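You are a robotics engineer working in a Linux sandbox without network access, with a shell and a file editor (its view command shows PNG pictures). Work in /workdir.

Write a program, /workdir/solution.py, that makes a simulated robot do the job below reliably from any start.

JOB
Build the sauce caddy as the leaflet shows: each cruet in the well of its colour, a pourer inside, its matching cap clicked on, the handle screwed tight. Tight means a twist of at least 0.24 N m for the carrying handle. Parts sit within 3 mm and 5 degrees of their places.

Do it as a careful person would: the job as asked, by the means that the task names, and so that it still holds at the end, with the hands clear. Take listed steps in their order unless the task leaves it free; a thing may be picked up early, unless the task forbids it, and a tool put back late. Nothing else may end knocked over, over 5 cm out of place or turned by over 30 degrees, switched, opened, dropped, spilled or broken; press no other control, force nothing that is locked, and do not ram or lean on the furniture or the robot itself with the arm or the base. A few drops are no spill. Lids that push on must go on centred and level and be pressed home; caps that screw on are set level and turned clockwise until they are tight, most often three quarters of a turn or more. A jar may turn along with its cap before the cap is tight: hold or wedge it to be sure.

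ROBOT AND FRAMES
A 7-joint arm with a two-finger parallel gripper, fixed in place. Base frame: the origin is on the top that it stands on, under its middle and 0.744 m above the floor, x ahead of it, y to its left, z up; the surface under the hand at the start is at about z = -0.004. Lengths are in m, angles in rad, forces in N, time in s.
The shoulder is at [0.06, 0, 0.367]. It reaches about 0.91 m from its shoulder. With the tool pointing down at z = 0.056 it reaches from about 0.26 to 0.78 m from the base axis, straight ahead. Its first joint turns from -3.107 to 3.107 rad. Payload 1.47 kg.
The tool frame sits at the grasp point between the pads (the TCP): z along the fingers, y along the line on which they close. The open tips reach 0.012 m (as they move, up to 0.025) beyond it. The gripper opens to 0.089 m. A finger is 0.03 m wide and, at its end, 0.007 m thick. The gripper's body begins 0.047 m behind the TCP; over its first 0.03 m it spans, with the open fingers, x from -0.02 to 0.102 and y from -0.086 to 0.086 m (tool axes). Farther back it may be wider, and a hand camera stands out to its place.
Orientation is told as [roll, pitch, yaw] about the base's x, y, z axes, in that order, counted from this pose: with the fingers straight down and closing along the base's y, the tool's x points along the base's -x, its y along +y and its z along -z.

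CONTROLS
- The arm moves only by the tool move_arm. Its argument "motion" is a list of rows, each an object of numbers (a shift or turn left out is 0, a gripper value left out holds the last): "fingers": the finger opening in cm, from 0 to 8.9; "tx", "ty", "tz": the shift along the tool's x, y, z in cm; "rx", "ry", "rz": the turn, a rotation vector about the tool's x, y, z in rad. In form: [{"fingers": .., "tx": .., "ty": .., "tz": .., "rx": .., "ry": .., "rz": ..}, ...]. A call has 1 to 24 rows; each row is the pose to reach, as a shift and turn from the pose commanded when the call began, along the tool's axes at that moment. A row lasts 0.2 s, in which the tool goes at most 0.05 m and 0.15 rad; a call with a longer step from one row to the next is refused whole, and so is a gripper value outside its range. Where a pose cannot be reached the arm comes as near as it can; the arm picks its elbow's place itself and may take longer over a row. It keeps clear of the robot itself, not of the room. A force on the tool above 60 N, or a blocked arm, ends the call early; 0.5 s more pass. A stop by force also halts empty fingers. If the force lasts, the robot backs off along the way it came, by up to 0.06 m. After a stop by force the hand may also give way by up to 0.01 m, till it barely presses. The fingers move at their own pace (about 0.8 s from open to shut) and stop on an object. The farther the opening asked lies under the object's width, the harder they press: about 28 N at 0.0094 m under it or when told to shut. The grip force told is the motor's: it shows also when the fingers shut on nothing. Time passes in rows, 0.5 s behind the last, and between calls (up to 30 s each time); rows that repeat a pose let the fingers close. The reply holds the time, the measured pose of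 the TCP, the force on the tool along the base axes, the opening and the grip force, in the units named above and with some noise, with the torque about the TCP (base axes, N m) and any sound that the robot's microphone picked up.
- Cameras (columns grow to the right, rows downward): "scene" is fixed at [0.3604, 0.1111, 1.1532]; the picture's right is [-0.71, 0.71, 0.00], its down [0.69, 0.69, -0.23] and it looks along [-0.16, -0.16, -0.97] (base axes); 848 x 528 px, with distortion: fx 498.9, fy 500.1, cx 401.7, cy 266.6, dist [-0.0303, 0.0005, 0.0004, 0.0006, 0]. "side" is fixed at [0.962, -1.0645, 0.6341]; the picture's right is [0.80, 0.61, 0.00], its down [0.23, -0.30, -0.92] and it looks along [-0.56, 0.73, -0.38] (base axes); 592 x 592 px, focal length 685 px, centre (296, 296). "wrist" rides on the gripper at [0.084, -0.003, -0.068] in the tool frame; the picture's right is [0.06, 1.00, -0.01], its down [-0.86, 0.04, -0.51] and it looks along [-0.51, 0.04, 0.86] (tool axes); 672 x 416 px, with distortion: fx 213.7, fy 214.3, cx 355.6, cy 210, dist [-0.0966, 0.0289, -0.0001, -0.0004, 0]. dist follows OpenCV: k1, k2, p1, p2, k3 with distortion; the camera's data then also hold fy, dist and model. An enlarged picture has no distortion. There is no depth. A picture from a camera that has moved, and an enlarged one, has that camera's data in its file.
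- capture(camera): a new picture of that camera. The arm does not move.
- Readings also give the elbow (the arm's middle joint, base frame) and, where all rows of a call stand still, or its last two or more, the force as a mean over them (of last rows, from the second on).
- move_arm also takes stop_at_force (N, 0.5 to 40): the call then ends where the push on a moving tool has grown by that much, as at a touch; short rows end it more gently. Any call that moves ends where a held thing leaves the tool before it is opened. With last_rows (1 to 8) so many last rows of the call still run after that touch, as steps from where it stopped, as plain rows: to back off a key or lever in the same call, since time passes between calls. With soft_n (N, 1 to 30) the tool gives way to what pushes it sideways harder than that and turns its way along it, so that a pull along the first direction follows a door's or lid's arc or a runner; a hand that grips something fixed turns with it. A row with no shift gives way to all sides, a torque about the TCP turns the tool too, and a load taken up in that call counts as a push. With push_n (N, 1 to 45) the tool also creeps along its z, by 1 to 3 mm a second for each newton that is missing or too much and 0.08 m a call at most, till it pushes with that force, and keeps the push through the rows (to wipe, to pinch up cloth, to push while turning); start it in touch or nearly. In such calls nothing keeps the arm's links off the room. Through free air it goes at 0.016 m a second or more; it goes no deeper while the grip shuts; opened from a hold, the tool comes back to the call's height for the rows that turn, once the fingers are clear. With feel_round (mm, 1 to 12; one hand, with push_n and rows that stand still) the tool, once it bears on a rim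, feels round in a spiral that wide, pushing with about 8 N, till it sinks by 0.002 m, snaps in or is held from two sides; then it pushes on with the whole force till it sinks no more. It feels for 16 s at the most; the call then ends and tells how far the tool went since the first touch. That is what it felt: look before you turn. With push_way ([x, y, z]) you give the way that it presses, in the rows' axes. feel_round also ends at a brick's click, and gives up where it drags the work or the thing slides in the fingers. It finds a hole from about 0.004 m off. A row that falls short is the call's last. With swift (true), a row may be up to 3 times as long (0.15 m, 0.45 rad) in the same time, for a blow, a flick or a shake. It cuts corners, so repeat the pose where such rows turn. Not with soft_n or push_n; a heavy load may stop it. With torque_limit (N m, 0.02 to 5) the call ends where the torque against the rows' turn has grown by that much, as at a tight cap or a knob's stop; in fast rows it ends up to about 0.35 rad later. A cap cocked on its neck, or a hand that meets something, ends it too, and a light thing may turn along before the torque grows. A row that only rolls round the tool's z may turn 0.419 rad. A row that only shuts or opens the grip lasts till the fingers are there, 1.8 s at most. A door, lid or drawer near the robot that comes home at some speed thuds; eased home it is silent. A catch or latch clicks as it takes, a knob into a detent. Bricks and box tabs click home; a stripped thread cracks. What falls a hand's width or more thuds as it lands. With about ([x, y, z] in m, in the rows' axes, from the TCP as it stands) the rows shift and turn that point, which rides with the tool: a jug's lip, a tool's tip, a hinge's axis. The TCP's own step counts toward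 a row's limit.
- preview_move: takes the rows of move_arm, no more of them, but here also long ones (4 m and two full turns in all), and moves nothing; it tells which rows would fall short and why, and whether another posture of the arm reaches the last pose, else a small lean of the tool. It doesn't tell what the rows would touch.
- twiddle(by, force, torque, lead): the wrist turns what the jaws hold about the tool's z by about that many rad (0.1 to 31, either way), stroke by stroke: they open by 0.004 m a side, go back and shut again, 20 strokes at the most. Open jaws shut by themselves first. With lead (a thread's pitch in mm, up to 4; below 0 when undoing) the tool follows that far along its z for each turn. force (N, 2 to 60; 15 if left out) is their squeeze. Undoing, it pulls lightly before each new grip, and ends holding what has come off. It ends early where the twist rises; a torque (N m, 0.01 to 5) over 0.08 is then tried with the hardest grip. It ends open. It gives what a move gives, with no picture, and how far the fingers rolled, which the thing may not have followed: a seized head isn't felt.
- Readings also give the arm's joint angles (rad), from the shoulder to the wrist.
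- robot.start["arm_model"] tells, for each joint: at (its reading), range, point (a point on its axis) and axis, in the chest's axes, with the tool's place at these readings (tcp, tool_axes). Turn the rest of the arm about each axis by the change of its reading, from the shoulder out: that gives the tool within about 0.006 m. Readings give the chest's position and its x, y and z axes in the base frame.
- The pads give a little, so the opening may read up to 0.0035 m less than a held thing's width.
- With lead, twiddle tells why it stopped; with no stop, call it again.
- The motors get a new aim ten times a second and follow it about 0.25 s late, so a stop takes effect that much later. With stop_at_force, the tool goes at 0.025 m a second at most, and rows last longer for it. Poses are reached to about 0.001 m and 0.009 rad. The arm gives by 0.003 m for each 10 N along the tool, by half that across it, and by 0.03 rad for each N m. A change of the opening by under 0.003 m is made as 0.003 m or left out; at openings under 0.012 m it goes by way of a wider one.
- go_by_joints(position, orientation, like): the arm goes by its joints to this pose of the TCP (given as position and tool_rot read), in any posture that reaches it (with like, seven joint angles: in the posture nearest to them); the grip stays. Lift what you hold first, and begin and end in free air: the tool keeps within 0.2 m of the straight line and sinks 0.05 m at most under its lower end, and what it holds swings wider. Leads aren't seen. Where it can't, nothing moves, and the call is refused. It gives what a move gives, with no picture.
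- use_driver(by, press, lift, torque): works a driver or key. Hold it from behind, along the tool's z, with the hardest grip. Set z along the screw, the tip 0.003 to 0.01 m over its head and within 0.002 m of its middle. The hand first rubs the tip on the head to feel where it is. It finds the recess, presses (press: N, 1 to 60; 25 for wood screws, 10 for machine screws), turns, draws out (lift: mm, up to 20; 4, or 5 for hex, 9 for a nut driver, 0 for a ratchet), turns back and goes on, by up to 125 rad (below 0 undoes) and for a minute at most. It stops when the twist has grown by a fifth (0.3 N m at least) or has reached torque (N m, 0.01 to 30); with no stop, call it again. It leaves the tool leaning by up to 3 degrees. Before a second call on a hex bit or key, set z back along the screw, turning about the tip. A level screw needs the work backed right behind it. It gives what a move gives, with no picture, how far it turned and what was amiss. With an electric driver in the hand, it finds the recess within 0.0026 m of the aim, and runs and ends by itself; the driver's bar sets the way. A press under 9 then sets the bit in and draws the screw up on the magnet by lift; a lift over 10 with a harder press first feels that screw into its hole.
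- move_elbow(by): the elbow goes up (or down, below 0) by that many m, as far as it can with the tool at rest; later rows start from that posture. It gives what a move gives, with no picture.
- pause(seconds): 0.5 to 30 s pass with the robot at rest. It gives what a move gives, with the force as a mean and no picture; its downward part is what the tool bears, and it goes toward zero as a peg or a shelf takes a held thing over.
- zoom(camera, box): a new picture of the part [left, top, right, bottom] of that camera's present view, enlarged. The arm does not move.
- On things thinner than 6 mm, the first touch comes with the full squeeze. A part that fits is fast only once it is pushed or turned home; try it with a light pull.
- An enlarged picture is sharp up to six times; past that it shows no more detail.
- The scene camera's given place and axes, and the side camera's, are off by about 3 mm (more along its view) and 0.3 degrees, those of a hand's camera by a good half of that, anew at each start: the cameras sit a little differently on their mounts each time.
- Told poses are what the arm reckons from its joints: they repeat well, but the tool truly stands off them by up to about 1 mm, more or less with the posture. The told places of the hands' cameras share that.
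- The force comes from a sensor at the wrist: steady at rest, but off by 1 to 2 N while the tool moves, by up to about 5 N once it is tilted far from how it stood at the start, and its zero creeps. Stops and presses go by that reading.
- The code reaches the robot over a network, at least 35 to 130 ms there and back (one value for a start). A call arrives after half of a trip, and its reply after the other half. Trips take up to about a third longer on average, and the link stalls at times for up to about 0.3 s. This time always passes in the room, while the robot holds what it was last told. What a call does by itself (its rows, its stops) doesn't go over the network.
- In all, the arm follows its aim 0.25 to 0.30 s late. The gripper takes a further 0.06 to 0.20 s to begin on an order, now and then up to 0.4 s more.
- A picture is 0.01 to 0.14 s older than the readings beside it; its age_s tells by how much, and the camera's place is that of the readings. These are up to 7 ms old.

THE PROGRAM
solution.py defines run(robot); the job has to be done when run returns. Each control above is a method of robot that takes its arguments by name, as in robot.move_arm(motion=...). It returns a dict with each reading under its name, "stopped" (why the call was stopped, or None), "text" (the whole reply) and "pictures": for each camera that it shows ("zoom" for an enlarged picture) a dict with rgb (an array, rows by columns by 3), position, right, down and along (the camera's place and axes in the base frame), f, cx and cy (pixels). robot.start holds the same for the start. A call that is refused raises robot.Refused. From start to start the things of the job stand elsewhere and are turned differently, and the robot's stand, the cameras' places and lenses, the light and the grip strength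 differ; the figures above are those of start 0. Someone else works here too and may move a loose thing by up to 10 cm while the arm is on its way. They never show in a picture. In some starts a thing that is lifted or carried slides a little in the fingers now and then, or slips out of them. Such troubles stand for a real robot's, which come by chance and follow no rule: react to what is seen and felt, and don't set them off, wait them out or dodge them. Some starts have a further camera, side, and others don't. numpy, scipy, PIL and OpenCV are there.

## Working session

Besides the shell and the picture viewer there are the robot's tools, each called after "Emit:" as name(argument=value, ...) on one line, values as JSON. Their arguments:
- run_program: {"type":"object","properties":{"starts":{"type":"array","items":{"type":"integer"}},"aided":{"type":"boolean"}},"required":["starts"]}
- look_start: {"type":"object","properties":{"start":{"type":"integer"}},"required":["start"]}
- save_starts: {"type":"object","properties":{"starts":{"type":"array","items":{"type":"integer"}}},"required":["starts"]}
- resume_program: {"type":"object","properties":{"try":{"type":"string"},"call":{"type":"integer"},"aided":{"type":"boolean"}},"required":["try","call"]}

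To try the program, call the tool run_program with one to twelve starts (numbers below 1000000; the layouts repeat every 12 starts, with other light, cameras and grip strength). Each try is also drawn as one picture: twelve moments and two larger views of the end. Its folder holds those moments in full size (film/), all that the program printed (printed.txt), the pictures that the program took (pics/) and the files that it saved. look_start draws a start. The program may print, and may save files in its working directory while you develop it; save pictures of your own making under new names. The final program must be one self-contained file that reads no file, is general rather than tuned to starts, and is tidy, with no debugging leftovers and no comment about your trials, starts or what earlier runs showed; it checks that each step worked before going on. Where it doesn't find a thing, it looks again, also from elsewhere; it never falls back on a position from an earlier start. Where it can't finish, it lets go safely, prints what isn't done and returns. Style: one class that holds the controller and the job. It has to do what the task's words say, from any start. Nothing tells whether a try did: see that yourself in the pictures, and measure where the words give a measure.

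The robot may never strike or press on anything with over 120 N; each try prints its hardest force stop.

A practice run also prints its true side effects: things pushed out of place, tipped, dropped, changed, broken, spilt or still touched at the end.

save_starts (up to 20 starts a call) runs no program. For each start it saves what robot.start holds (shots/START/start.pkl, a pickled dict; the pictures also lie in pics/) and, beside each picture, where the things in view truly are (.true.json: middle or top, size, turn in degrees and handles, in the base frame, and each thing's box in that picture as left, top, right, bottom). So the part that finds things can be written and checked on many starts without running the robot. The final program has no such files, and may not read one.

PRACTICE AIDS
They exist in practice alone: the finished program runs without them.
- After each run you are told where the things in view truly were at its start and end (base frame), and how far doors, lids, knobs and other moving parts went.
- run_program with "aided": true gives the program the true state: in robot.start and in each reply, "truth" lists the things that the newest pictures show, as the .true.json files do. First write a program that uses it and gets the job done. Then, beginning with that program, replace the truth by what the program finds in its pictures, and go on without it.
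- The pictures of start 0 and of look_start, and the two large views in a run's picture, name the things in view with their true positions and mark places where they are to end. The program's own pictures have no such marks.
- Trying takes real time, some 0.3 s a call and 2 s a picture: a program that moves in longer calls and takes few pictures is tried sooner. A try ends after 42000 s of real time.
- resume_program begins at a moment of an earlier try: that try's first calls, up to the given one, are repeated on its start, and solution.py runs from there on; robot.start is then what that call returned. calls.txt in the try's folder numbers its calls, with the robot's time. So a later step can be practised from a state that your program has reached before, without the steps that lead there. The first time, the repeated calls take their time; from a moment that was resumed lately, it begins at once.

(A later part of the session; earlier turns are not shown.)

```bash
cd /workdir && sed -n 1,320p src/50_job.py
```

```text
    # ------------------------------------------------------------------ keeping track of parts

    @staticmethod
    def by_ends(grip):
        return abs(grip[1, 2]) > 0.5

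    def width(self, kind, grip=FINGERS_DOWN):
        """How far apart a part holds the fingers."""
        unit = self.scale * 1e-3
        if kind == "handle" and self.apply(np.linalg.inv(grip), 0.012 * UP)[2] < 57 * unit:
            return SHAFT * unit
        return self.length(kind) if self.by_ends(grip) else HANDLING[kind].width * unit

    def opening(self, kind, grip):
        return min(self.width(kind, grip) + 0.018, WIDEST)

    def look_at(self, part):
        return self.look(self.middle(part), 0.22 if part is self.base else HANDLING[part.kind].span)

    def note_pose(self, part, pose):
        """Takes over a measured pose; what sits on the base goes with it."""
        part.pose, part.lost = pose, False
        for rider in self.parts:
            if rider.seat is not None:
                rider.pose = self.base.pose @ rider.seat

    def spun(self, part, most):
        """A part's pose and, where it would look different, its poses turned by up to most about the vertical."""
        if len(SHAPES[part.kind]) == 1 and abs(part.pose[2, 2]) > 0.9:
            return [part.pose]
        middle = self.middle(part)
        return [self.frame(middle, turn * UP) @ self.frame(-middle) @ part.pose
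                for turn in np.linspace(-most, most, 2 * round(most / 0.05) + 1)]

    def confirm(self, part, search=0.012):
        """Measures a part where it should be; if it isn't there, it counts as lost."""
        view = self.look_at(part)
        if part is self.base:
            part.pose[2, 3] = self.table
        for most in (0.05, 0.45):
            seen = self.best_fit(view, part, self.spun(part, most), search, others=self.others(part),
                                 rise=0.001, tilt=0.02 * (abs(part.pose[2, 2]) < 0.999))
            if seen.score > PLAIN[part.kind] + 0.1:
                break
        if seen.score < PLAIN[part.kind] - (0.1 if part is self.base else 0.02):
            part.lost = True
            raise InterruptedError(f"the {part.kind} is not where it was")
        self.note_pose(part, seen.pose)

    @staticmethod
    def posed(part, pose):
        return SimpleNamespace(**{**vars(part), "pose": pose})

    def others(self, part):
        """The parts in known places, apart from one and what rides on it."""
        return [other for other in self.parts
                if other is not part and not other.lost and (part is not self.base or other.seat is None)]

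    @staticmethod
    def paint_misfit(part, seen):
        """How far a sighting's colour is from a part's own, which glare may have washed out."""
        faded = part.paint * np.array([[(fade, fade, 1)] for fade in (0.35, 0.5, 0.7, 1)])
        return np.linalg.norm((faded - seen.paint) * [1, 1, 0.4], axis=(1, 2)).min()

    def may_be(self, part, seen):
        """Whether a sighting can be the part: of its colour, and not where another one of its size is."""
        if part.kind == "guard" or part.kind == "handle" and abs(seen.pose[2, 2]) < 0.9:
            return np.linalg.norm((self.middle(seen) - self.base.pose[:3, 3])[:2]) > 0.09
        loose = [other for other in self.others(part) if other.seat is None and other is not self.held]
        if any(self.overlap(seen, other) for other in loose if other.kind != "guard"):
            return False
        return part.paint is None or seen.paint is None or part is min(
            [part] + [other for other in self.parts if other.kind == part.kind and other.seat is None],
            key=lambda other: self.paint_misfit(other, seen) * (0.5 if other.lost else 1))

    def visit(self, viewpoint, opening=None):
        """Goes to a pose that can be done without, and tells whether the hand got there."""
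        try:
            self.travel(viewpoint, opening)
        except InterruptedError as upset:
            self.recover(upset)
            return False
        return True

    def inspect(self, part, place):
        """Looks at a place closely from several sides, and tells whether the part is there, in whatever pose."""
        place, views, others = np.r_[place[:2], self.table + self.length(part.kind) / 2], [], self.others(part)
        for twists in np.array_split(TWISTS * (-1 if self.stance(self.tool)[3] > 0 else 1), 4):
            poses = [self.backed(self.tool_pose(place, twist, lean), back) for twist in twists[2:-2]
                     for lean in (0, -0.3, 0.3) for back in (0.1, 0.14, 0.2)]
            cost = self.awkwardness(poses, self.gap, part, self.raised) + [10 * pose[2, 3] for pose in poses]
            best = self.best_pose(poses, np.where(cost < 15, cost, np.inf), self.raised, 0.0)
            if best is not None and self.visit(poses[best]):
                views.append(self.look(place, HANDLING[part.kind].span + 0.03))
        seen = self.sightings(views, part.kind, place, 0.035, 2, others)
        for view, tilt in itertools.product(views, [np.radians(tilt) for tilt, _ in RESTS[part.kind] if tilt % 180]):
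            starts = [self.resting(part.kind, place, yaw, tilt) for yaw in np.arange(0, 2 * np.pi, 0.2)]
            seen.append(self.appraise(views, self.best_fit(view, part, starts, 0.012, others=others), others))
        for other in sorted(seen, key=lambda other: -other.score)[:5]:
            if abs(other.pose[2, 2]) < 0.1:
                about = self.frame(self.middle(other), np.pi * UP) @ self.frame(-self.middle(other))
                seen.append(self.appraise(views, self.posed(other, about @ other.pose), others))
        seen = [other for other in seen if other.score > PLAIN[part.kind] + 0.03 and self.may_be(part, other)]
        if seen:
            chance = 0.55 * max(other.weights.mean() for other in seen)
            best = max(seen, key=lambda other: (other.weights - chance).sum())
            self.note_pose(part, best.pose)
            part.paint = best.paint if part.paint is None else part.paint
        return bool(seen)

    def promising_spots(self, hints, near=None):
        """The places of the sightings that are worth a close look, those in the work area first."""
        spots = np.reshape([self.middle(hint) for hint in hints], (-1, 3))
        merits = np.array([np.average([hint.score, 0.35], weights=[len(hint.weights), 40]) - PLAIN[hint.kind]
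                           for hint in hints]) - (np.linalg.norm(spots[:, :2] - SHOULDER, axis=1) < 0.12)
        if near is not None:
            merits -= 0.15 * np.linalg.norm(spots - near, axis=1)
        beyond = np.maximum(self.beyond_work_area(spots), 0)
        return [spots[k] for k in np.argsort(beyond - merits) if merits[k] - 0.5 * beyond[k] > -0.17]

    def review(self, views, around):
        """Counts those loose parts round a place as lost that the views should show and don't."""
        for part in self.others(self.base):
            if part is not self.held and np.linalg.norm(self.middle(part) - around) < 0.25:
                fits = [self.fit(view, part, 0.01, others=self.others(part)) for view in views]
                part.lost = max((fit.score for fit in fits if fit.shown > 0.6), default=1) < PLAIN[part.kind] - 0.1

    def search(self, part, nearby=True):
        """Looks for a lost part, first round its last place and then all over the table."""
        around, places = np.r_[self.middle(part)[:2], self.table + 0.02], self.roomy_places
        bearings, radii = self.bearing(places.T), np.linalg.norm(places - SHOULDER, axis=1)
        outposts = places[[(bearings + radii).argmax(), (radii - bearings).argmax(), radii.argmax()]]
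        stations = [(self.roomy_place(around), 0.2), (self.roomy_place(around), 0.45)] * nearby + [
            (place, 0.9) for place in sorted(outposts, key=lambda place: np.linalg.norm(place - self.tool[:2, 3]))]
        inspected = []
        for place, radius in stations:
            views = []
            for twist in np.array([2.4, 0.8, -0.8, -2.4]) * (1 if self.stance(self.tool)[3] > 0 else -1):
                self.visit(self.tool_pose([*place, min(0.2 + radius / 5, 0.33)], twist), None if self.held else WIDEST)
                views += [self.look(around, 0.3)] if radius < 0.3 else self.look_wide()
            self.map_bare_table(views)
            self.review(views if radius < 0.3 else [], around)
            hints = self.sightings(views, part.kind, around, radius, 6, self.others(part))
            hints, tries = [hint for hint in hints if self.may_be(part, hint)], len(inspected) + 3
            views.clear()
            if part is self.base and hints and hints[0].score > PLAIN["base"]:
                misfits = [np.linalg.norm(np.roll(hints[0].paint, -k, axis=0) - part.paint) for k in range(5)]
                self.note_pose(part, hints[0].pose @ self.frame(turn=np.argmin(misfits) * FIFTH * UP))
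                return
            for spot in [] if part is self.base else self.promising_spots(hints, around if nearby else None):
                if len(inspected) < tries and all(np.linalg.norm((spot - other)[:2]) > 0.025 for other in inspected):
                    inspected.append(spot)
                    if self.inspect(part, spot):
                        return
        raise RuntimeError(f"the {part.kind} was not found")

    # ------------------------------------------------------------------ picking up

    def grips(self, part):
        """Tool poses in which the fingers can close on a part, grouped by how it then sits in the hand."""
        spec, unit, axis = HANDLING[part.kind], self.scale * 1e-3, part.pose[:3, 2]
        point, middle = self.apply(part.pose, spec.grip * unit * UP), self.middle(part)
        lowest = self.surface(part)[:, 2].min() + 0.0025
        along = self.bearing(point) - np.arctan2(axis[1], axis[0])
        if part.kind == "guard" and axis[2] < 0.998:
            hub = self.apply(part.pose, (spec.tips * unit + self.tip_reach(self.width("guard"))) * UP)
            return [[self.tool_pose(hub, along + turn, -np.cos(turn) * np.arccos(axis[2]))] for turn in (0, np.pi)]
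        if axis[2] > 0.9:
            lowest = part.pose[2, 3] + spec.tips * unit
            leans = (0,) if part.kind == "guard" else (0, 0.2, -0.2, 0.4, -0.4, 0.6)
            ways = [(point, TWISTS, lean, 0.009 * np.clip(2 * lean, -1, 1)) for lean in leans]
        elif axis[2] < -0.9:
            ways = [(middle, TWISTS, 0.95, 0.007)] + [(middle, TWISTS, -0.45, -0.002)] * (part.kind != "handle")
        else:
            across = self.bearing(middle) - np.arctan2(axis[1], axis[0]) + np.array([-0.5, 0.5]) * np.pi
            ways = [(point, [along + turn], lean, aside) for turn, aside in ((0, 0.004), (np.pi, -0.004))
                    for lean in (-0.45, -0.35, -0.2, -0.1, 0, 0.2, 0.45, 0.8)]
            if part.kind != "handle" and self.length(part.kind) < WIDEST - 0.005:
                ways += [(middle, across, lean, aside) for lean in (-0.4, 0, 0.3, 0.6) for aside in (0, 0.008, -0.008)]
        groups = []
        for spot, twists, lean, aside in ways:
            poses = [self.tool_pose(spot, twist, lean) for twist in twists]
            depth = min(0.014, (spot[2] - lowest - 0.015 * abs(np.sin(lean)) + aside * np.sin(lean)) / np.cos(lean))
            reach = self.tip_reach(self.width(part.kind, np.linalg.inv(poses[0]) @ part.pose))
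            if depth > 0.002:
                groups.append([pose @ self.frame((aside, 0, depth - reach)) for pose in poses])
        return groups

    def onward_cost(self, part, grip, seat):
        """What it takes to get a part from a grip to its seat, if need be by way of the table."""
        return min(self.seatings(part, grip, seat)[1].min(), DETOUR + 8 * self.setting_lean(part, grip)[1]
                   + 2 * abs(self.upright_lean(grip)))

    def pickings(self, part, resting, seat):
        """The tool poses that grip a part in a resting pose, and what each costs until it is in its seat."""
        groups, costs = self.grips(self.posed(part, resting)), []
        for poses in groups:
            grip = np.linalg.inv(poses[0]) @ resting
            costs.append(self.awkwardness(poses, self.opening(part.kind, grip), part, self.backed))
            if np.isfinite(costs[-1].min()):
                costs[-1] += self.onward_cost(part, grip, seat)
        return sum(groups, []), np.concatenate(costs)

    def shoves(self, part, seat):
        """The ways to push a part clear: where the shut fingers start, how they move and what it all costs."""
        points, middle = self.surface(part), self.middle(part)
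        neighbours = [self.surface(other) for other in self.others(part) if other.seat is None]
        angles = np.arctan2(*part.pose[1::-1, 2]) + np.linspace(0, 2 * np.pi, 16, endpoint=False)
        for angle, far in itertools.product(angles, (0.04, 0.08)):
            way = np.array([np.cos(angle), np.sin(angle), 0])
            jostled = sum(self.shared_area(np.r_[points, points + far * way], other) - self.shared_area(points, other)
                          for other in neighbours)
            onward = self.pickings(part, self.frame(far * way) @ part.pose, seat)[1].min() if jostled < 200 else np.inf
            if onward < GRAZING:
                tips = np.r_[(middle + (((points - middle) @ way).min() - 0.024) * way)[:2], self.table + 0.004]
                starts = np.array([self.backed(self.tool_pose(tips + 0.015 * abs(lean) * UP, twist, lean),
                                               self.tip_reach(0)) for twist in TWISTS[1::2] for lean in (-0.4, 0, 0.5)])
                stroke = (far + 0.012) * way
                cost = self.awkwardness(starts, 0, None, self.backed) + np.max(
                    [self.awkwardness(self.frame(share * stroke) @ starts, 0, part, self.backed)
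                     for share in (0.33, 0.67, 1)], axis=0)
                cost += 2 * onward + 0.05 * jostled + 3 * abs(starts[:, :3, 0] @ way)
                yield from zip(starts, itertools.repeat(stroke), cost)

    def shove(self, part, seat):
        """Pushes a part along the table to where it can be gripped, and tells whether there was a way to."""
        on_table = self.surface(part)[:, 2].min() < self.table + 0.005
        options = list(self.shoves(part, seat)) if on_table else []
        if not options:
            return False
        starts, strokes, cost = zip(*options)
        best = self.best_pose(starts, cost, self.backed, 0.1)
        if best is None:
            return False
        self.travel(self.backed(starts[best], 0.1), 0.0)
        self.go(starts[best], 0.01, stop_at_force=6)
        part.pose, part.lost = self.frame(0.8 * strokes[best]) @ part.pose, True
        if not self.follow(np.linspace(starts[best], self.frame(strokes[best]) @ starts[best], 20), stop_at_force=6):
            self.blocked()
        self.go(self.backed(self.tool, 0.07), 0.02)
        return True

    def pick(self, part, seat):
        """Takes a part up in a grip that suits its seat and tells whether it did; a cramped part is only shoved."""
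        poses, cost = self.pickings(part, part.pose, seat)
        best = self.best_pose(poses, cost, self.backed, 0.1)
        if (best is None or cost[best] > GRAZING and part.pose[2, 2] < 0.9) and self.shove(part, seat):
            return False
        if best is None:
            raise RuntimeError(f"the {part.kind} is out of reach")
        grip = np.linalg.inv(poses[best]) @ part.pose
        opening = self.opening(part.kind, grip)
        clear = self.tip_reach(opening) - self.surface(self.posed(part, grip))[:, 2].min()
        self.travel(self.backed(poses[best], 0.1), opening)
        self.confirm(part)
        self.go(self.backed(part.pose @ np.linalg.inv(grip), clear + 0.015), 0.02, opening, stop_at_force=6)
        self.confirm(part, 0.004)
        self.go(part.pose @ np.linalg.inv(grip), 0.01, stop_at_force=6)
        self.grasp(part, self.width(part.kind, grip))
        self.held, self.grip, self.offers = part, np.linalg.inv(self.tool) @ part.pose, 0
        self.grip[1, 3] = grip[1, 3]
        if not self.clicks_home(part, seat):
            self.lift(0.06 if self.over_seat(part, seat) else 0.02)
        return True

    def lift(self, rise):
        """Lifts the gripped part clear; one that slides down to the fingertips is put back for a new grip."""
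        part, rest, grip = self.held, self.held.pose, self.grip
        self.move(self.raised(self.tool, rise), 0.01)
        self.move(self.backed(self.tool, 0.04), 0.02)
        self.check_grip(self.look_at(part))
        if self.grip[2, 3] - grip[2, 3] > 0.01 and rest[2, 2] > 0.9:
            pose = self.frame((rest - part.pose)[:3, 3]) @ self.tool
            self.go(self.raised(pose, 0.01), 0.02, stop_at_force=6)
            self.move(self.raised(pose, -0.006), 0.002, stop_at_force=4)
            self.let_go(0.018)
            part.pose = rest
            raise InterruptedError(f"the {part.kind} slid in the fingers")

    def grasp(self, part, width):
        self.set_fingers(width - 0.01)
        if abs(self.gap + 0.001 - width) > 0.005:
            self.set_fingers(max(self.gap, width) + 0.015)
            part.lost = part.seat is None
            raise InterruptedError(f"the fingers missed the {part.kind}")

    def check_grip(self, view):
        """Measures how the part sits between the fingers, where it may have slid or, less likely, swung."""
        part = self.held
        pad = self.apply(part.pose, HANDLING[part.kind].grip * self.scale * 1e-3 * UP)
        slides = np.array([self.frame(by * part.pose[:3, 2]) for by in np.arange(-0.026, 0.012, 0.0005)])
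        tilt = 0.03 if part.kind in ("handle", "guard", "cruet") else 0.002

        def fit(pose, shifts=slides):
            return self.fit(view, self.posed(part, pose), 0.002, 0.002, tilt, trials=shifts @ pose, level=0.0005)

        start = max(self.spun(part, 0.3 * (part.kind == "guard")), key=lambda pose: fit(pose).score)
        swings = np.arange(-0.3, 0.31, 0.03)
        fits = [fit(self.frame(pad, swing * self.tool[:3, 1]) @ self.frame(-pad) @ start) for swing in swings]
        fits.append(fit(start, np.eye(4)[None]))
        handicaps = np.r_[np.minimum(0.15, 0.02 * abs(swings) / tilt), -0.02]
        seen = fits[np.argmax([other.score for other in fits] - handicaps)]
        self.log("GRIP", view, part.kind, seen.score, (seen.pose - part.pose)[:3, 3] * 1e3, self.upright_lean(np.linalg.inv(self.tool) @ seen.pose) - self.upright_lean(self.grip))
        if seen.score > PLAIN[part.kind] - 0.08:
            part.pose, self.grip = seen.pose, np.linalg.inv(self.tool) @ seen.pose

    def let_go(self, spare):
        self.held = None
        self.ease_off()
        self.set_fingers(self.gap + spare)

    # ------------------------------------------------------------------ putting down

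    def upright_lean(self, grip):
        """The tool's lean at which a part in this grip is upright."""
        return np.pi if self.by_ends(grip) else np.arctan2(grip[0, 2], -grip[2, 2])

    def holding_at(self, grip, foot, twist, lean=None):
        """The tool pose that has a gripped part's foot at a point; without a lean the part is upright."""
        pose = self.tool_pose(foot, twist, self.upright_lean(grip) if lean is None else lean)
```

```bash
cd /workdir && sed -n 320,620p src/50_job.py; cat dev/v.py
```

```text
        pose = self.tool_pose(foot, twist, self.upright_lean(grip) if lean is None else lean)
        return self.frame(foot - (pose @ grip)[:3, 3]) @ pose

    def setting_lean(self, part, grip):
        """The lean at which to set a part on the table, and the tilt at which it will rest: 0 if it can stand."""
        if self.by_ends(grip):
            return 0.0, np.pi / 2
        slack = 0.0 if part.kind in ("handle", "guard") else 0.28
        upright, tilt = self.upright_lean(grip), 0.0
        if not -0.45 - slack < upright < 1.25 + slack / 2:
            tilt = np.radians(min((tilt for tilt, _ in RESTS[part.kind] if tilt), default=0))
        level = upright - np.sign(upright) * tilt
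        if level + slack < -0.45:
            return -0.35, abs(upright + 0.35)
        return np.clip(np.clip(level, -0.35, 0.8), level - slack, level + slack), tilt

    def set_down(self, seat=None):
        """Sets the held part on a free piece of the table, from where it can be taken in a grip that suits a seat."""
        part = self.held
        lean, tilt = self.setting_lean(part, self.grip)
        spots = np.column_stack([self.roomy_places, np.full(len(self.roomy_places), self.table)])
        room = np.linalg.norm(self.obstacles(part)[:, :2] - spots[:, None, :2], axis=2).min(1)
        room *= self.seen_free(spots[:, None] + (CORNERS - 0.5) * [0.03, 0.03, 0]).mean(1)
        roomiest, twists = np.argsort(-room)[:6 if tilt else 12], TWISTS[::6 if tilt else 2]
        options = list(itertools.product(spots[roomiest], twists))
        needed = np.linalg.norm(self.surface(part) - self.middle(part), axis=1).max() + 0.008

        def touching(spot, twist):
            pose = self.holding_at(self.grip, spot, twist, lean)
            points = self.surface(self.posed(part, pose @ self.grip))
            fingers = self.apply(pose, self.corners(self.finger_boxes(self.gap)))
            return self.frame(spot - [*points[:, :2].mean(0), min(*points[:, 2], *fingers[:, 2] - 0.002)]) @ pose

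        def settled(pose):
            return self.resting(part.kind, self.middle(self.posed(part, pose)), np.arctan2(*pose[1::-1, 2]), tilt)

        poses = [touching(*option) for option in options]
        cost = self.awkwardness(poses, self.gap + 0.025, part, self.raised)
        cost += np.repeat(1000 * np.maximum(needed - room[roomiest], 0), len(twists))
        if tilt and seat is not None:
            cost += [min(50, self.pickings(part, settled(pose @ self.grip), seat)[1].min()) for pose in poses]
        best = self.best_pose(poses, cost, self.raised, 0.06)
        if best is None:
            raise RuntimeError(f"there is no room to set the {part.kind} down")
        self.travel(self.raised(poses[best], 0.06))
        self.check_grip(self.look_at(part))
        self.go(self.raised(touching(*options[best]), 0.015), 0.02, stop_at_force=6)
        self.move(self.raised(self.tool, -0.022), 0.002, stop_at_force=4)
        self.let_go(0.025)
        part.pose, part.lost = settled(part.pose), True
        self.go(self.raised(self.tool, 0.06), 0.02)

    def seat_of(self, kind, colour):
        """Where a part belongs, in the frame of the caddy's base."""
        return self.frame(np.array([*self.wells.get(colour, (0, 0)), HANDLING[kind].seat]) * self.scale * 1e-3)

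    def over_seat(self, part, seat):
        return np.linalg.norm((part.pose - self.base.pose @ seat)[:2, 3]) < 0.02

    def guard_skew(self, pose):
        turn = self.base.pose[:3, :3].T @ pose[:3, :3]
        return self.wrap(np.arctan2(turn[1, 0], turn[0, 0]), FIFTH)

    def seatings(self, part, grip, seat):
        """The tool poses that have a gripped part in its seat, and what speaks against each."""
        foot, twists = (self.base.pose @ seat)[:3, 3], TWISTS
        if part.kind == "guard":
            twists = self.guard_skew(self.holding_at(grip, foot, 0) @ grip) + FIFTH * np.arange(-2, 3)
        poses = [self.holding_at(grip, foot, twist) for twist in twists]
        if not -0.55 < self.upright_lean(grip) < (1.3 if part.kind == "handle" else 0.75):
            return poses, np.full(len(poses), np.inf)
        return poses, self.awkwardness(poses, self.width(part.kind) + HANDLING[part.kind].spare, part, self.raised)

    def aim(self, seat):
        """Measures the caddy and the grip from just over a seat, and gives the tool pose that seats the part."""
        part = self.held
        self.confirm(self.base)
        foot = (self.base.pose @ seat)[:3, 3]
        twist = self.stance(self.frame(foot - self.tool[:3, 3]) @ self.tool)[3]
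        below = [other for other in self.parts if other.kind in ("cruet", "pourer") and other.seat is not None
                 and np.linalg.norm((other.seat - seat)[:2, 3]) < 0.005]
        view = self.look((self.middle(part) + foot) / 2, 0.1) if below else self.look_at(part)
        self.check_grip(view)
        if below:
            seen = self.fit(view, max(below, key=lambda other: other.seat[2, 3]), 0.002, others=self.parts)
            if seen.score > PLAIN[seen.kind]:
                foot[:2] = seen.pose[:2, 3]
        if part.kind == "guard":
            twist += self.guard_skew(self.holding_at(self.grip, foot, twist) @ self.grip)
        return self.holding_at(self.grip, foot, twist)

    def insert(self, seat, may_detour):
        """Lowers the held part into its seat and tells whether it did; from a poor grip it only sets it down."""
        part, unit = self.held, self.scale * 1e-3
        spec = HANDLING[part.kind]
        hover = max(spec.entry + 25, 120 - spec.seat) * unit
        poses, cost = self.seatings(part, self.grip, seat)
        cost += [0.05 * abs(self.stance(pose) - self.stance(self.tool))[3] for pose in poses]
        cost[cost > (DETOUR + 2 if may_detour else GRAZING)] = np.inf
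        best = self.best_pose(poses, cost, self.raised, hover) if self.offers < 3 else None
        if best is None:
            self.set_down(seat)
            self.inspect(part, self.middle(part))
            return False
        self.travel(self.raised(poses[best], hover))
        pose = self.aim(seat)
        self.go(self.raised(pose, hover - 0.008), 0.01)
        self.go(self.raised(pose, (spec.entry + 4) * unit), 0.02, stop_at_force=6)
        self.offers += 1
        for force in (5, 8):
            self.move(self.raised(pose, -0.008), 0.003, stop_at_force=force)
            self.log("SHORT", part.kind, (self.tool - pose)[:3, 3] * 1e3)
            if self.tool[2, 3] - pose[2, 3] < -0.0065:
                raise InterruptedError(f"the {part.kind} met no seat")
            if self.tool[2, 3] - pose[2, 3] < min(spec.guided, 9) * unit:
                return True
        if self.tool[2, 3] - pose[2, 3] > spec.guided * unit:
            self.feel_in(pose, part.kind in ("cap", "pourer"))
            self.log("FELT", part.kind, (self.tool - pose)[:3, 3] * 1e3)
        if self.tool[2, 3] - pose[2, 3] > spec.guided * unit and not self.snapped:
            raise InterruptedError(f"the {part.kind} did not go in")
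        return True

    def feel_in(self, pose, on_cruet):
        """Feels round for the way in; a cruet leans along with that, so it is stood straight again."""
        self.follow([self.tool] * 3, push_n=10, feel_round=2 if on_cruet else 4, push_way=(-self.tool[2, :3]).tolist())
        back = (pose - self.tool)[:3, 3] * [1, 1, 0]
        if on_cruet and np.linalg.norm(back) > 0.0022:
            self.follow([self.frame(share * back) @ self.tool for share in (0.3, 0.6, 0.9)])

    def sight_in_seat(self, part, seat):
        """The best fit of a part in or a little over its seat."""
        self.confirm(self.base)
        seated, others = self.posed(part, self.base.pose @ seat), self.others(part)
        lifts = np.array([self.frame(by * UP) for by in np.arange(-0.002, 0.016, 0.0007)])
        view = self.look_at(seated)
        return max((self.fit(view, self.posed(part, start), 0.0015, rise=0.002, tilt=0.02, level=0.001,
                             others=others, trials=trials)
                    for start in self.spun(seated, 0.04) for trials in (start[None], None, lifts @ start)),
                   key=lambda fit: fit.score)

    def check_seated(self, part, seat):
        """Makes sure by eye that a part sits in its seat; the handle stands proud of it until it is screwed down."""
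        seen, pose = self.sight_in_seat(part, seat), self.base.pose @ seat
        self.log("SEATED", part.kind, seen.score, (seen.pose - pose)[:3, 3] * 1e3, np.arccos(seen.pose[2, 2]))
        proud = 0.011 if part.kind == "handle" and part.seat is None else 0.004
        part.pose, part.lost = seen.pose, seen.score < PLAIN[part.kind] - 0.1
        if part.lost:
            raise InterruptedError(f"the {part.kind} is not in its seat")
        if seen.pose[2, 3] - pose[2, 3] > proud or seen.pose[2, 2] < np.cos(0.12):
            raise InterruptedError(f"the {part.kind} sits proud or askew")
        if part.kind == "cap" and not self.snapped:
            raise InterruptedError("the cap did not click")
        part.pose, part.seat = pose, seat

    # ------------------------------------------------------------------ fastening

    def screw_tight(self, handle):
        """Turns the handle down its post, stroke by stroke, until it is tight."""
        width, pushes = self.width("handle"), itertools.cycle((9, 9, 16, 3))
        height = (HANDLING["handle"].tips + 4) * self.scale * 1e-3 + self.tip_reach(width)
        self.travel(self.tool_pose(handle.pose[:3, 3] + (height + 0.05) * UP, WOUND_BACK), width + 0.02)
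        for _ in range(20):
            self.confirm(self.base)
            pose = self.tool_pose(handle.pose[:3, 3] + height * UP, self.stance(self.tool)[3])
            self.go(self.raised(pose, 0.035), 0.02, stop_at_force=8)
            self.go(pose, 0.02, stop_at_force=8)
            self.grasp(handle, width)
            tight = not self.roll(STROKE, 0.066, push_n=3, torque_limit=0.1) and self.tighten(next(pushes))
            self.let_go(0.02)
            self.go(self.raised(self.tool, 0.05), 0.02)
            if tight:
                self.check_seated(handle, handle.seat)
                return
            self.roll(FACET * round((WOUND_BACK - self.joints[6]) / FACET))
            self.keep_posture()
        raise RuntimeError("the handle did not get tight")

    def tighten(self, push):
        """Pins the caddy to the table by its handle, turns on slowly and tells whether the twist came up."""
        twists, lowest = [0.0, 0.0], self.tool[2, 3] - 0.008
        while len(twists) < 42 and self.joints[6] < 3.0 and self.tool[2, 3] > lowest:
            self.press(push)
            self.roll(0.025)
            twists.append(self.reply["moment"][2])
            if np.median(twists[-3:]) > 1.5 * TIGHT:
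                return True
            if len(twists) > 16 and max(twists[-14:]) < 0.5 * TIGHT:
                break
        return sum(twist > 1.2 * TIGHT for twist in twists) >= 4

    def click_on(self, cap):
        """Presses on a cap's middle with the shut fingertips: flat if the arm has room, else with their edge."""
        top, (twist, lean) = self.apply(cap.pose, self.length("cap") * UP), self.stance(self.tool)[3:]
        poses = [self.tool_pose(top, twist, tilt) @ self.frame((0.016 * np.sign(tilt), 0, -self.tip_reach(0)))
                 for tilt in (lean, 0)]
        pose = poses[np.argmin(self.awkwardness(poses, 0, cap, self.raised) + [4, 0]) if abs(lean) > 0.05 else 1]
        self.go(self.raised(self.tool, 0.04), 0.02)
        self.set_fingers(0.0)
        self.go(self.raised(pose, 0.012), 0.02)
        self.move(self.raised(pose, -0.008), 0.003, stop_at_force=4)
        self.press(50, 0.009)
        self.ease_off()

    def clicks_home(self, part, seat):
        """Whether a gripped part is a cap that is fast on its cruet; one that is loose on it gets another push."""
        if part.kind != "cap" or not self.over_seat(part, seat) or (part.pose - self.base.pose @ seat)[2, 3] > 0.01:
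            return False
        self.press(46)
        self.ease_off()
        return self.snapped

    # ------------------------------------------------------------------ the job

    def install(self, kind, colour):
        """Does one step of the leaflet; after an upset it backs off, looks for what is lost and tries again."""
        seat = self.seat_of(kind, colour)
        part = min((part for part in self.parts if part.kind == kind and part.seat is None
                    and part.colour in (None, colour)),
                   key=lambda part: np.linalg.norm((part.pose - self.base.pose)[:2, 3]))
        self.tried, self.snapped = [], False
        for attempt in range(16):
            try:
                fell_on_seat = part.lost and self.over_seat(part, seat)
                if fell_on_seat and not self.base.lost and self.sight_in_seat(part, seat).score > PLAIN[kind]:
                    self.check_seated(part, seat)
                while lost := [other for other in (self.base, part, *self.parts) if other.lost]:
                    self.search(lost[0])
                if part.seat is None and not self.put_in(part, seat, attempt % 4 < 3):
                    continue
                if kind == "handle":
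                    self.screw_tight(part)
                return
            except InterruptedError as upset:
                self.recover(upset)
        raise RuntimeError(f"the {kind} could not be put in")

    def put_in(self, part, seat, may_detour):
        """Brings a part to its seat and tells whether it got there, rather than only to a better spot."""
        if self.held:
            self.check_grip(self.look_at(part))
        elif not self.pick(part, seat):
            return False
        if not (self.clicks_home(part, seat) or self.insert(seat, may_detour)):
            return False
        put = part.pose
        if part.kind == "cap":
            self.press(46)
        self.let_go(HANDLING[part.kind].spare)
        part.pose = put
        if part.kind == "cap" and not self.snapped:
            self.click_on(part)
        if self.stance(self.tool)[4] > 0.8:
            self.go(self.backed(self.tool, 0.04), 0.02)
        self.go(self.raised(self.tool, max(0.06, self.table + 0.16 - self.tool[2, 3])), 0.02)
        self.check_seated(part, seat)
        return True

    def recover(self, upset):
        print(f"Trying again: {upset}.")
        self.back_off()
        if self.knocks > 2:
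            raise RuntimeError("the arm keeps meeting something") from upset

    def back_off(self):
        """Lifts the hand clear of the work."""
        try:
            self.move(self.raised(self.tool, np.clip(self.table + 0.24 - self.tool[2, 3], 0, 0.07)), 0.02)
        except InterruptedError as upset:
            print(f"While backing off, {upset}.")

    def give_up(self):
        """Leaves what the hand holds on the table, or else on whatever is under it."""
        try:
            if self.held:
                self.back_off()
                self.set_down()
        except self.troubles:
            if self.held:
                self.held = None
                self.move(self.raised(self.tool, self.table + 0.03 - self.tool[2, 3]), 0.01, stop_at_force=4)
                self.let_go(0.02)

    def build(self):
        to_do = list(STEPS)
        try:
            self.get_ready()
            self.measure_base()
            self.find_parts()
            while to_do:
                self.install(*to_do[0])
                to_do.pop(0)
            print("The caddy is built.")
        except self.troubles as trouble:
            self.give_up()
            print(f"Stopped: {trouble}. Not done:", ", ".join(f"{colour or 'the'} {kind}" for kind, colour in to_do))
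        self.back_off()


def run(robot):
    CaddyBuilder(robot).build()
import sys,os; os.environ['OMP_NUM_THREADS']='1'; sys.path.insert(0,'/workdir/dev')
from common import *
exec(open('/workdir/dev/clean.py').read())
np.set_printoptions(precision=3,suppress=True,linewidth=200)
_C={}
def views(run):
    if run not in _C: _C[run]=pickle.load(open(glob.glob(f'/workdir/runs/{run.replace("_","_start")}/views.pkl')[0],'rb'))
    return _C[run]
def state(run,n):
    d=views(run)[n]; b=CaddyBuilder.__new__(CaddyBuilder); b.tool=d['tool']; b.gap=d['gap']; b.mount_fix=d['fix']; b.scale=d['scale']; b.table=d['table']; b.held=None
    b.parts=[]
    for k,c,P,h,seat in d['parts']:
        b.parts.append(SimpleNamespace(kind=k,colour=c,pose=P,seat=seat))
        if h: b.held=b.parts[-1]; b.grip=np.linalg.inv(b.tool)@P
    b.base=b.parts[0] if b.parts else None; b.log=lambda *a:None
    v=b.view_of(dict(d,rgb=cv2.imdecode(d['rgb'],1))); v.fits=d['fits']; v.n=n
    return b,v
def overlay(b,v,parts,z=1.5,others=()):
    im=cv2.resize(v.rgb[:,:,::-1].astype(np.uint8),None,fx=z,fy=z,interpolation=cv2.INTER_CUBIC)
    for p in parts:
        P,W,_=b.edges_seen(v,p,others)
        for u in (b.project(v,b.apply(p.pose,P))+.5)*z-.5: cv2.circle(im,(int(u[0]*16),int(u[1]*16)),10,(255,0,255),-1,cv2.LINE_AA,4)
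    return im
def grid(ims,cols,out='/tmp/v.png'):
    while len(ims)%cols: ims.append(ims[0]*0)
    cv2.imwrite(out,np.vstack([np.hstack(ims[i:i+cols]) for i in range(0,len(ims),cols)]))
if __name__=='__main__':
    ims=[]; A=[(a.split(':')[0],n) for a in sys.argv[1:] for n in a.split(':')[1].split(',')]
    z=1.4 if len(A)==1 else 1 if len(A)<5 else .7
    for run,n in A:
        b,v=state(run,int(n.rstrip('r')))
        im=overlay(b,v,[] if n[-1]=='r' else [SimpleNamespace(kind=f[0],pose=f[2]) for f in v.fits],z)
        cv2.putText(im,f'{run}:{n} '+' '.join('%.2f'%f[3] for f in v.fits),(5,18),0,.55,(0,255,255),2); ims.append(im)
    grid(ims,1 if len(A)==1 else 2 if len(A)<5 else 3)
```

```bash
cd /workdir && sed -n 1,428p src/30_vision.py | grep -n "def fit\b\|def best_fit\|def fit(" ; awk '/def fit\(/,/def fit_mount/' src/30_vision.py | head -90; awk '/def best_fit\(/,/^$/' src/30_vision.py; cat dev/trace.py
```

```text
231:    def fit(self, view, part, search=0.006, rise=0.0, tilt=0.0, others=(), trials=None, level=0.005):
391:    def best_fit(self, view, part, starts, search, **options):
    def fit(self, view, part, search=0.006, rise=0.0, tilt=0.0, others=(), trials=None, level=0.005):
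        """Fits a part near its pose and gives a copy with the new pose and a score from 0 to 1.

        search is how far to slide it level first (unless trial poses are given); rise (m) and
        tilt (rad) are how far its height and its axis are expected to be off.
        """
        found = SimpleNamespace(**{**vars(part), "score": 0.0, "shown": 0.0, "match": None})
        others = [other for other in others if other is not part]
        points, ways, _ = self.edges_seen(view, found, others)
        if len(points) < 12:
            return found
        step = max(0.0007, search / 10)
        if trials is None:
            offsets = np.arange(-round(search / step), round(search / step) + 1) * step
            trials = np.tile(part.pose, (len(offsets) ** 2, 1, 1))
            trials[:, :2, 3] += np.reshape(np.meshgrid(offsets, offsets), (2, -1)).T
        found.pose = start = trials[self.rate_poses(view, trials, points, ways, step).argmax()]
        points, ways, found.shown = self.edges_seen(view, found, others)
        if len(points) < 12:
            return found
        pivot = self.apply(start, points.mean(0))

        def moved(values):
            return self.frame(pivot + values[:3], values[3:]) @ self.frame(-pivot) @ start

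        spin = 0.1 if len(SHAPES[part.kind]) > 1 or abs(start[2, 2]) < 0.9 else 0.0
        values = None
        for reach in (0.0015, 0.001, 0.001, 0.0006, 0.0006):
            values = self.solve([self.match_edges(view, found.pose, points, ways, reach)],
                                lambda x, _: self.project(view, self.apply(moved(x), points)),
                                np.array([level, level, rise, tilt, tilt, spin]) + 1e-6, values)
            found.pose = moved(values)
        found.match = self.match_edges(view, found.pose, points, ways, 0.0007)
        found.score = float(found.match.weights.mean())
        return found

    def fit_mount(self, pose, sightings):
    def best_fit(self, view, part, starts, search, **options):
        """The best of the fits from several poses."""
        return max((self.fit(view, self.posed(part, start), search, **options) for start in starts), key=self.merit)



# ---- dev tracing
import time as _time, pickle as _pickle, traceback as _tb
_LOG=open('log.txt','w'); _D=[0]; _N=[0,0]; _VIEWS=[]
def _f(x):
    if isinstance(x,SimpleNamespace):
        if hasattr(x,'kind'): return '%s/%s@%s'%(x.kind,getattr(x,'colour',''),np.round(x.pose[:3,3]*1e3,1).tolist())+('' if x.pose[2,2]>.999 else ' ax%s'%np.round(x.pose[:3,2],2).tolist())
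        return 'view%s'%getattr(x,'n','')
    if isinstance(x,np.ndarray) and x.shape==(4,4): return 'P%s'%np.round(_B[0].stance(x),3).tolist()
    if isinstance(x,(np.ndarray,float,np.floating)): return str(np.round(x,4).tolist()) if np.size(x)<8 else 'arr'
    if isinstance(x,(list,tuple)): return '[%d]'%len(x) if len(x)>7 else '['+' '.join(map(_f,x))+']'
    if callable(x): return x.__name__
    return str(x).replace('\n',' | ')
def _log(*a): print('%6.1f #%d '%(_B[0].reply['time_s'],_N[0])+' '*_D[0]+' '.join(map(_f,a)),file=_LOG,flush=True)
CaddyBuilder.log=lambda s,*a:_log(*a)
_B=[None]
def _wrap(name,enter):
    fn=getattr(CaddyBuilder,name,None)
    if fn is None: return
    def g(s,*a,**k):
        if enter: _log('>',name,*a)
        _D[0]+=1
        try: r=fn(s,*a,**k)
        finally: _D[0]-=1
        if r is not None or not enter: _log('<',name,r)
        return r
    setattr(CaddyBuilder,name,g)
for _n in 'install pick insert inspect search stand_up set_down find_base measure_base find_parts screw_tight tighten click_on back_off change_posture_ unwind take_out shove give_up feel_in'.split(): _wrap(_n,True)
for _n in 'sort_out is_seated height_over_seat final_check'.split(): _wrap(_n,False)
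_Q=[0]; _BEST=[]
def _quiet(name):
    fn=getattr(CaddyBuilder,name)
    def g(s,*a,**k):
        _Q[0]+=1
        try: r=fn(s,*a,**k)
        finally: _Q[0]-=1
        if name=='sightings': _log('sightings',a[1],' '.join('%.2f/%d%s%s'%(p.score,len(p.weights),np.round(s.middle(p)[:2]*1e3).astype(int).tolist(),'' if p.pose[2,2]>.9 else 't%dy%d'%(np.degrees(np.arccos(np.clip(p.pose[2,2],-1,1))),np.degrees(np.arctan2(p.pose[1,2],p.pose[0,2])))) for p in r[:8]))
        return r
    setattr(CaddyBuilder,name,g)
_quiet('sightings'); _quiet('find_base'); _quiet('check_grip'); _quiet('best_fit'); _quiet('review')
_fit=CaddyBuilder.fit
def _fit2(s,view,part,*a,**k):
    r=_fit(s,view,part,*a,**k)
    _BEST.append((SimpleNamespace(n=view.n),_light(r,('match',)))); del _BEST[:-8]
    if not _Q[0]:
        _log('fit',view,part.kind,'held' if part is s.held else '','%.2f shown %.2f'%(r.score,r.shown),'d',np.round((r.pose-part.pose)[:3,3]*1e3,1),'rot',np.round(cv2.Rodrigues(r.pose[:3,:3]@part.pose[:3,:3].T)[0].ravel(),3))
        _VIEWS[view.n]['fits'].append((part.kind,part.pose.copy(),r.pose.copy(),r.score))
    return r
CaddyBuilder.fit=_fit2
_vo=CaddyBuilder.view_of
def _vo2(s,p):
    _B[0]=s; v=_vo(s,p); v.n=len(_VIEWS)
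    _VIEWS.append(dict(p,rgb=cv2.imencode('.jpg',p['rgb'],[1,97,cv2.IMWRITE_JPEG_SAMPLING_FACTOR,cv2.IMWRITE_JPEG_SAMPLING_FACTOR_444])[1],tool=s.tool,gap=s.gap,call=_N[0],fits=[],fix=s.mount_fix,scale=s.scale,table=s.table,parts=[(q.kind,getattr(q,'colour',None),q.pose.copy(),q is s.held,getattr(q,'seat',None)) for q in s.parts]))
    return v
CaddyBuilder.view_of=_vo2
_KEYS={'stopped','text','time_s','position','tool_rot','contact_force','moment','grip_width','finger_force','joint angles','elbow','chest position','chest axes','pictures','truth','mean force',"joints allow a turn about the tool's z of"}
class _Robot:
    def __init__(s,r): s.r=r; s.start=r.start; s.Refused=r.Refused; s.seen={}
    def __getattr__(s,name):
        def g(**k):
            _N[0]+=1
            r=getattr(s.r,name)(**k)
            opts={a:b for a,b in k.items() if a not in('motion','box','camera')}
            extra=[l for l in r['text'].split('\n') if l.split(':')[0] not in _KEYS]
            if name=='preview_move':
                if 'fall short: row' in r['text']: _log('preview',r['text'][r['text'].find('('):][:130])
            elif name!='zoom':
                b=_B[0]; T=b.frame(r['position'],Rotation.from_euler('xyz',r['tool_rot']).as_rotvec())@FINGERS_DOWN
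                _log('.',name if name!='move_arm' else 'm%d'%len(k['motion']),opts if opts and name!='go_by_joints' else '',T,'g%.1f'%(r['grip_width']*1e3),'F',np.round(r['contact_force'],1),'Mz %.2f q '%r['moment'][2]+' '.join('%.1f'%q for q in r['joint angles'])+' ;','STOP' if r['stopped'] else '',re.sub('; the commanded pose now lies[^|]*| on the tool changed by as much as was asked','',' | '.join(extra))[:500])
            return r
        return g
_inst=CaddyBuilder.install; _SN={}
def _light(x,drop): return SimpleNamespace(**{k:v for k,v in vars(x).items() if k not in drop})
def _inst2(s,*a):
    d={k:v for k,v in vars(s).items() if k not in('robot','troubles','base','overviews','reply')}
    d['parts']=[_light(p,('fits','match')) for p in s.parts]; d['first_view']=_light(s.first_view,('rgb','slopes','field'))
    _SN[_N[0]]=_pickle.dumps((a,d)); _SN['ov']=[_light(v,('rgb','slopes','field')) for v in s.overviews]
    return _inst(s,*a)
CaddyBuilder.install=_inst2
_print=print
def print(*a,**k):
    if 'file' not in k: _log('PRINT',*a)
    _print(*a,**k)
_bp=CaddyBuilder.best_pose
def _bp2(s,poses,cost,*a):
    r=_bp(s,poses,cost,*a); _log('POSE',None if r is None else poses[r],'cost',np.min(cost),None if r is None else cost[r]); return r
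CaddyBuilder.best_pose=_bp2
_cf=CaddyBuilder.confirm
def _cf2(s,part,*a):
    old=part.pose.copy(); _Q[0]+=1; _BEST.clear()
    try: _cf(s,part,*a)
    finally:
        _Q[0]-=1
        if _BEST:
            v,r=max(_BEST,key=lambda e:e[1].score); _VIEWS[v.n]['fits'].append((part.kind,old,r.pose.copy(),r.score))
            _log('confirm',v,part.kind,'%.2f shown %.2f'%(r.score,r.shown),'d',np.round((r.pose-old)[:3,3]*1e3,1),'yaw %.3f'%cv2.Rodrigues(r.pose[:3,:3]@old[:3,:3].T)[0].ravel()[2])
CaddyBuilder.confirm=_cf2
_run=run
def run(robot):
    t=_time.time(); c=_time.process_time()
    try: _run(_Robot(robot))
    except Exception: _log('CRASH',_tb.format_exc()); print(_tb.format_exc()[-120:])
    import resource; _log('END real %.0f cpu %.0f MB %d'%(_time.time()-t,_time.process_time()-c,resource.getrusage(0).ru_maxrss/1e3))
    _pickle.dump(_SN,open('states.pkl','wb'))
    _pickle.dump(_VIEWS,open('views.pkl','wb'))
```

```bash
cd /workdir && grep -n -B14 -A14 "did not go in" runs/046_start604809/printed.txt | cut -c1-200 | head -60; ls runs | tail -30
```

```text
1:Trying again: the handle did not go in.
2-The caddy is built.
040_start178
040_start88210
041_start604802
041_start604803
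041_start604804
041_start604805
041_start604806
041_start604807
041_start604808
041_start604809
041_start604810
041_start604811
042_start604804
043_start604804
045_start604804
045_start604809
046_start604800
046_start604801
046_start604804
046_start604809
046_start733334
046_start733335
046_start733336
046_start733337
046_start733338
046_start733339
047_start604800
047_start733334
047_start733337
047_start733339
```

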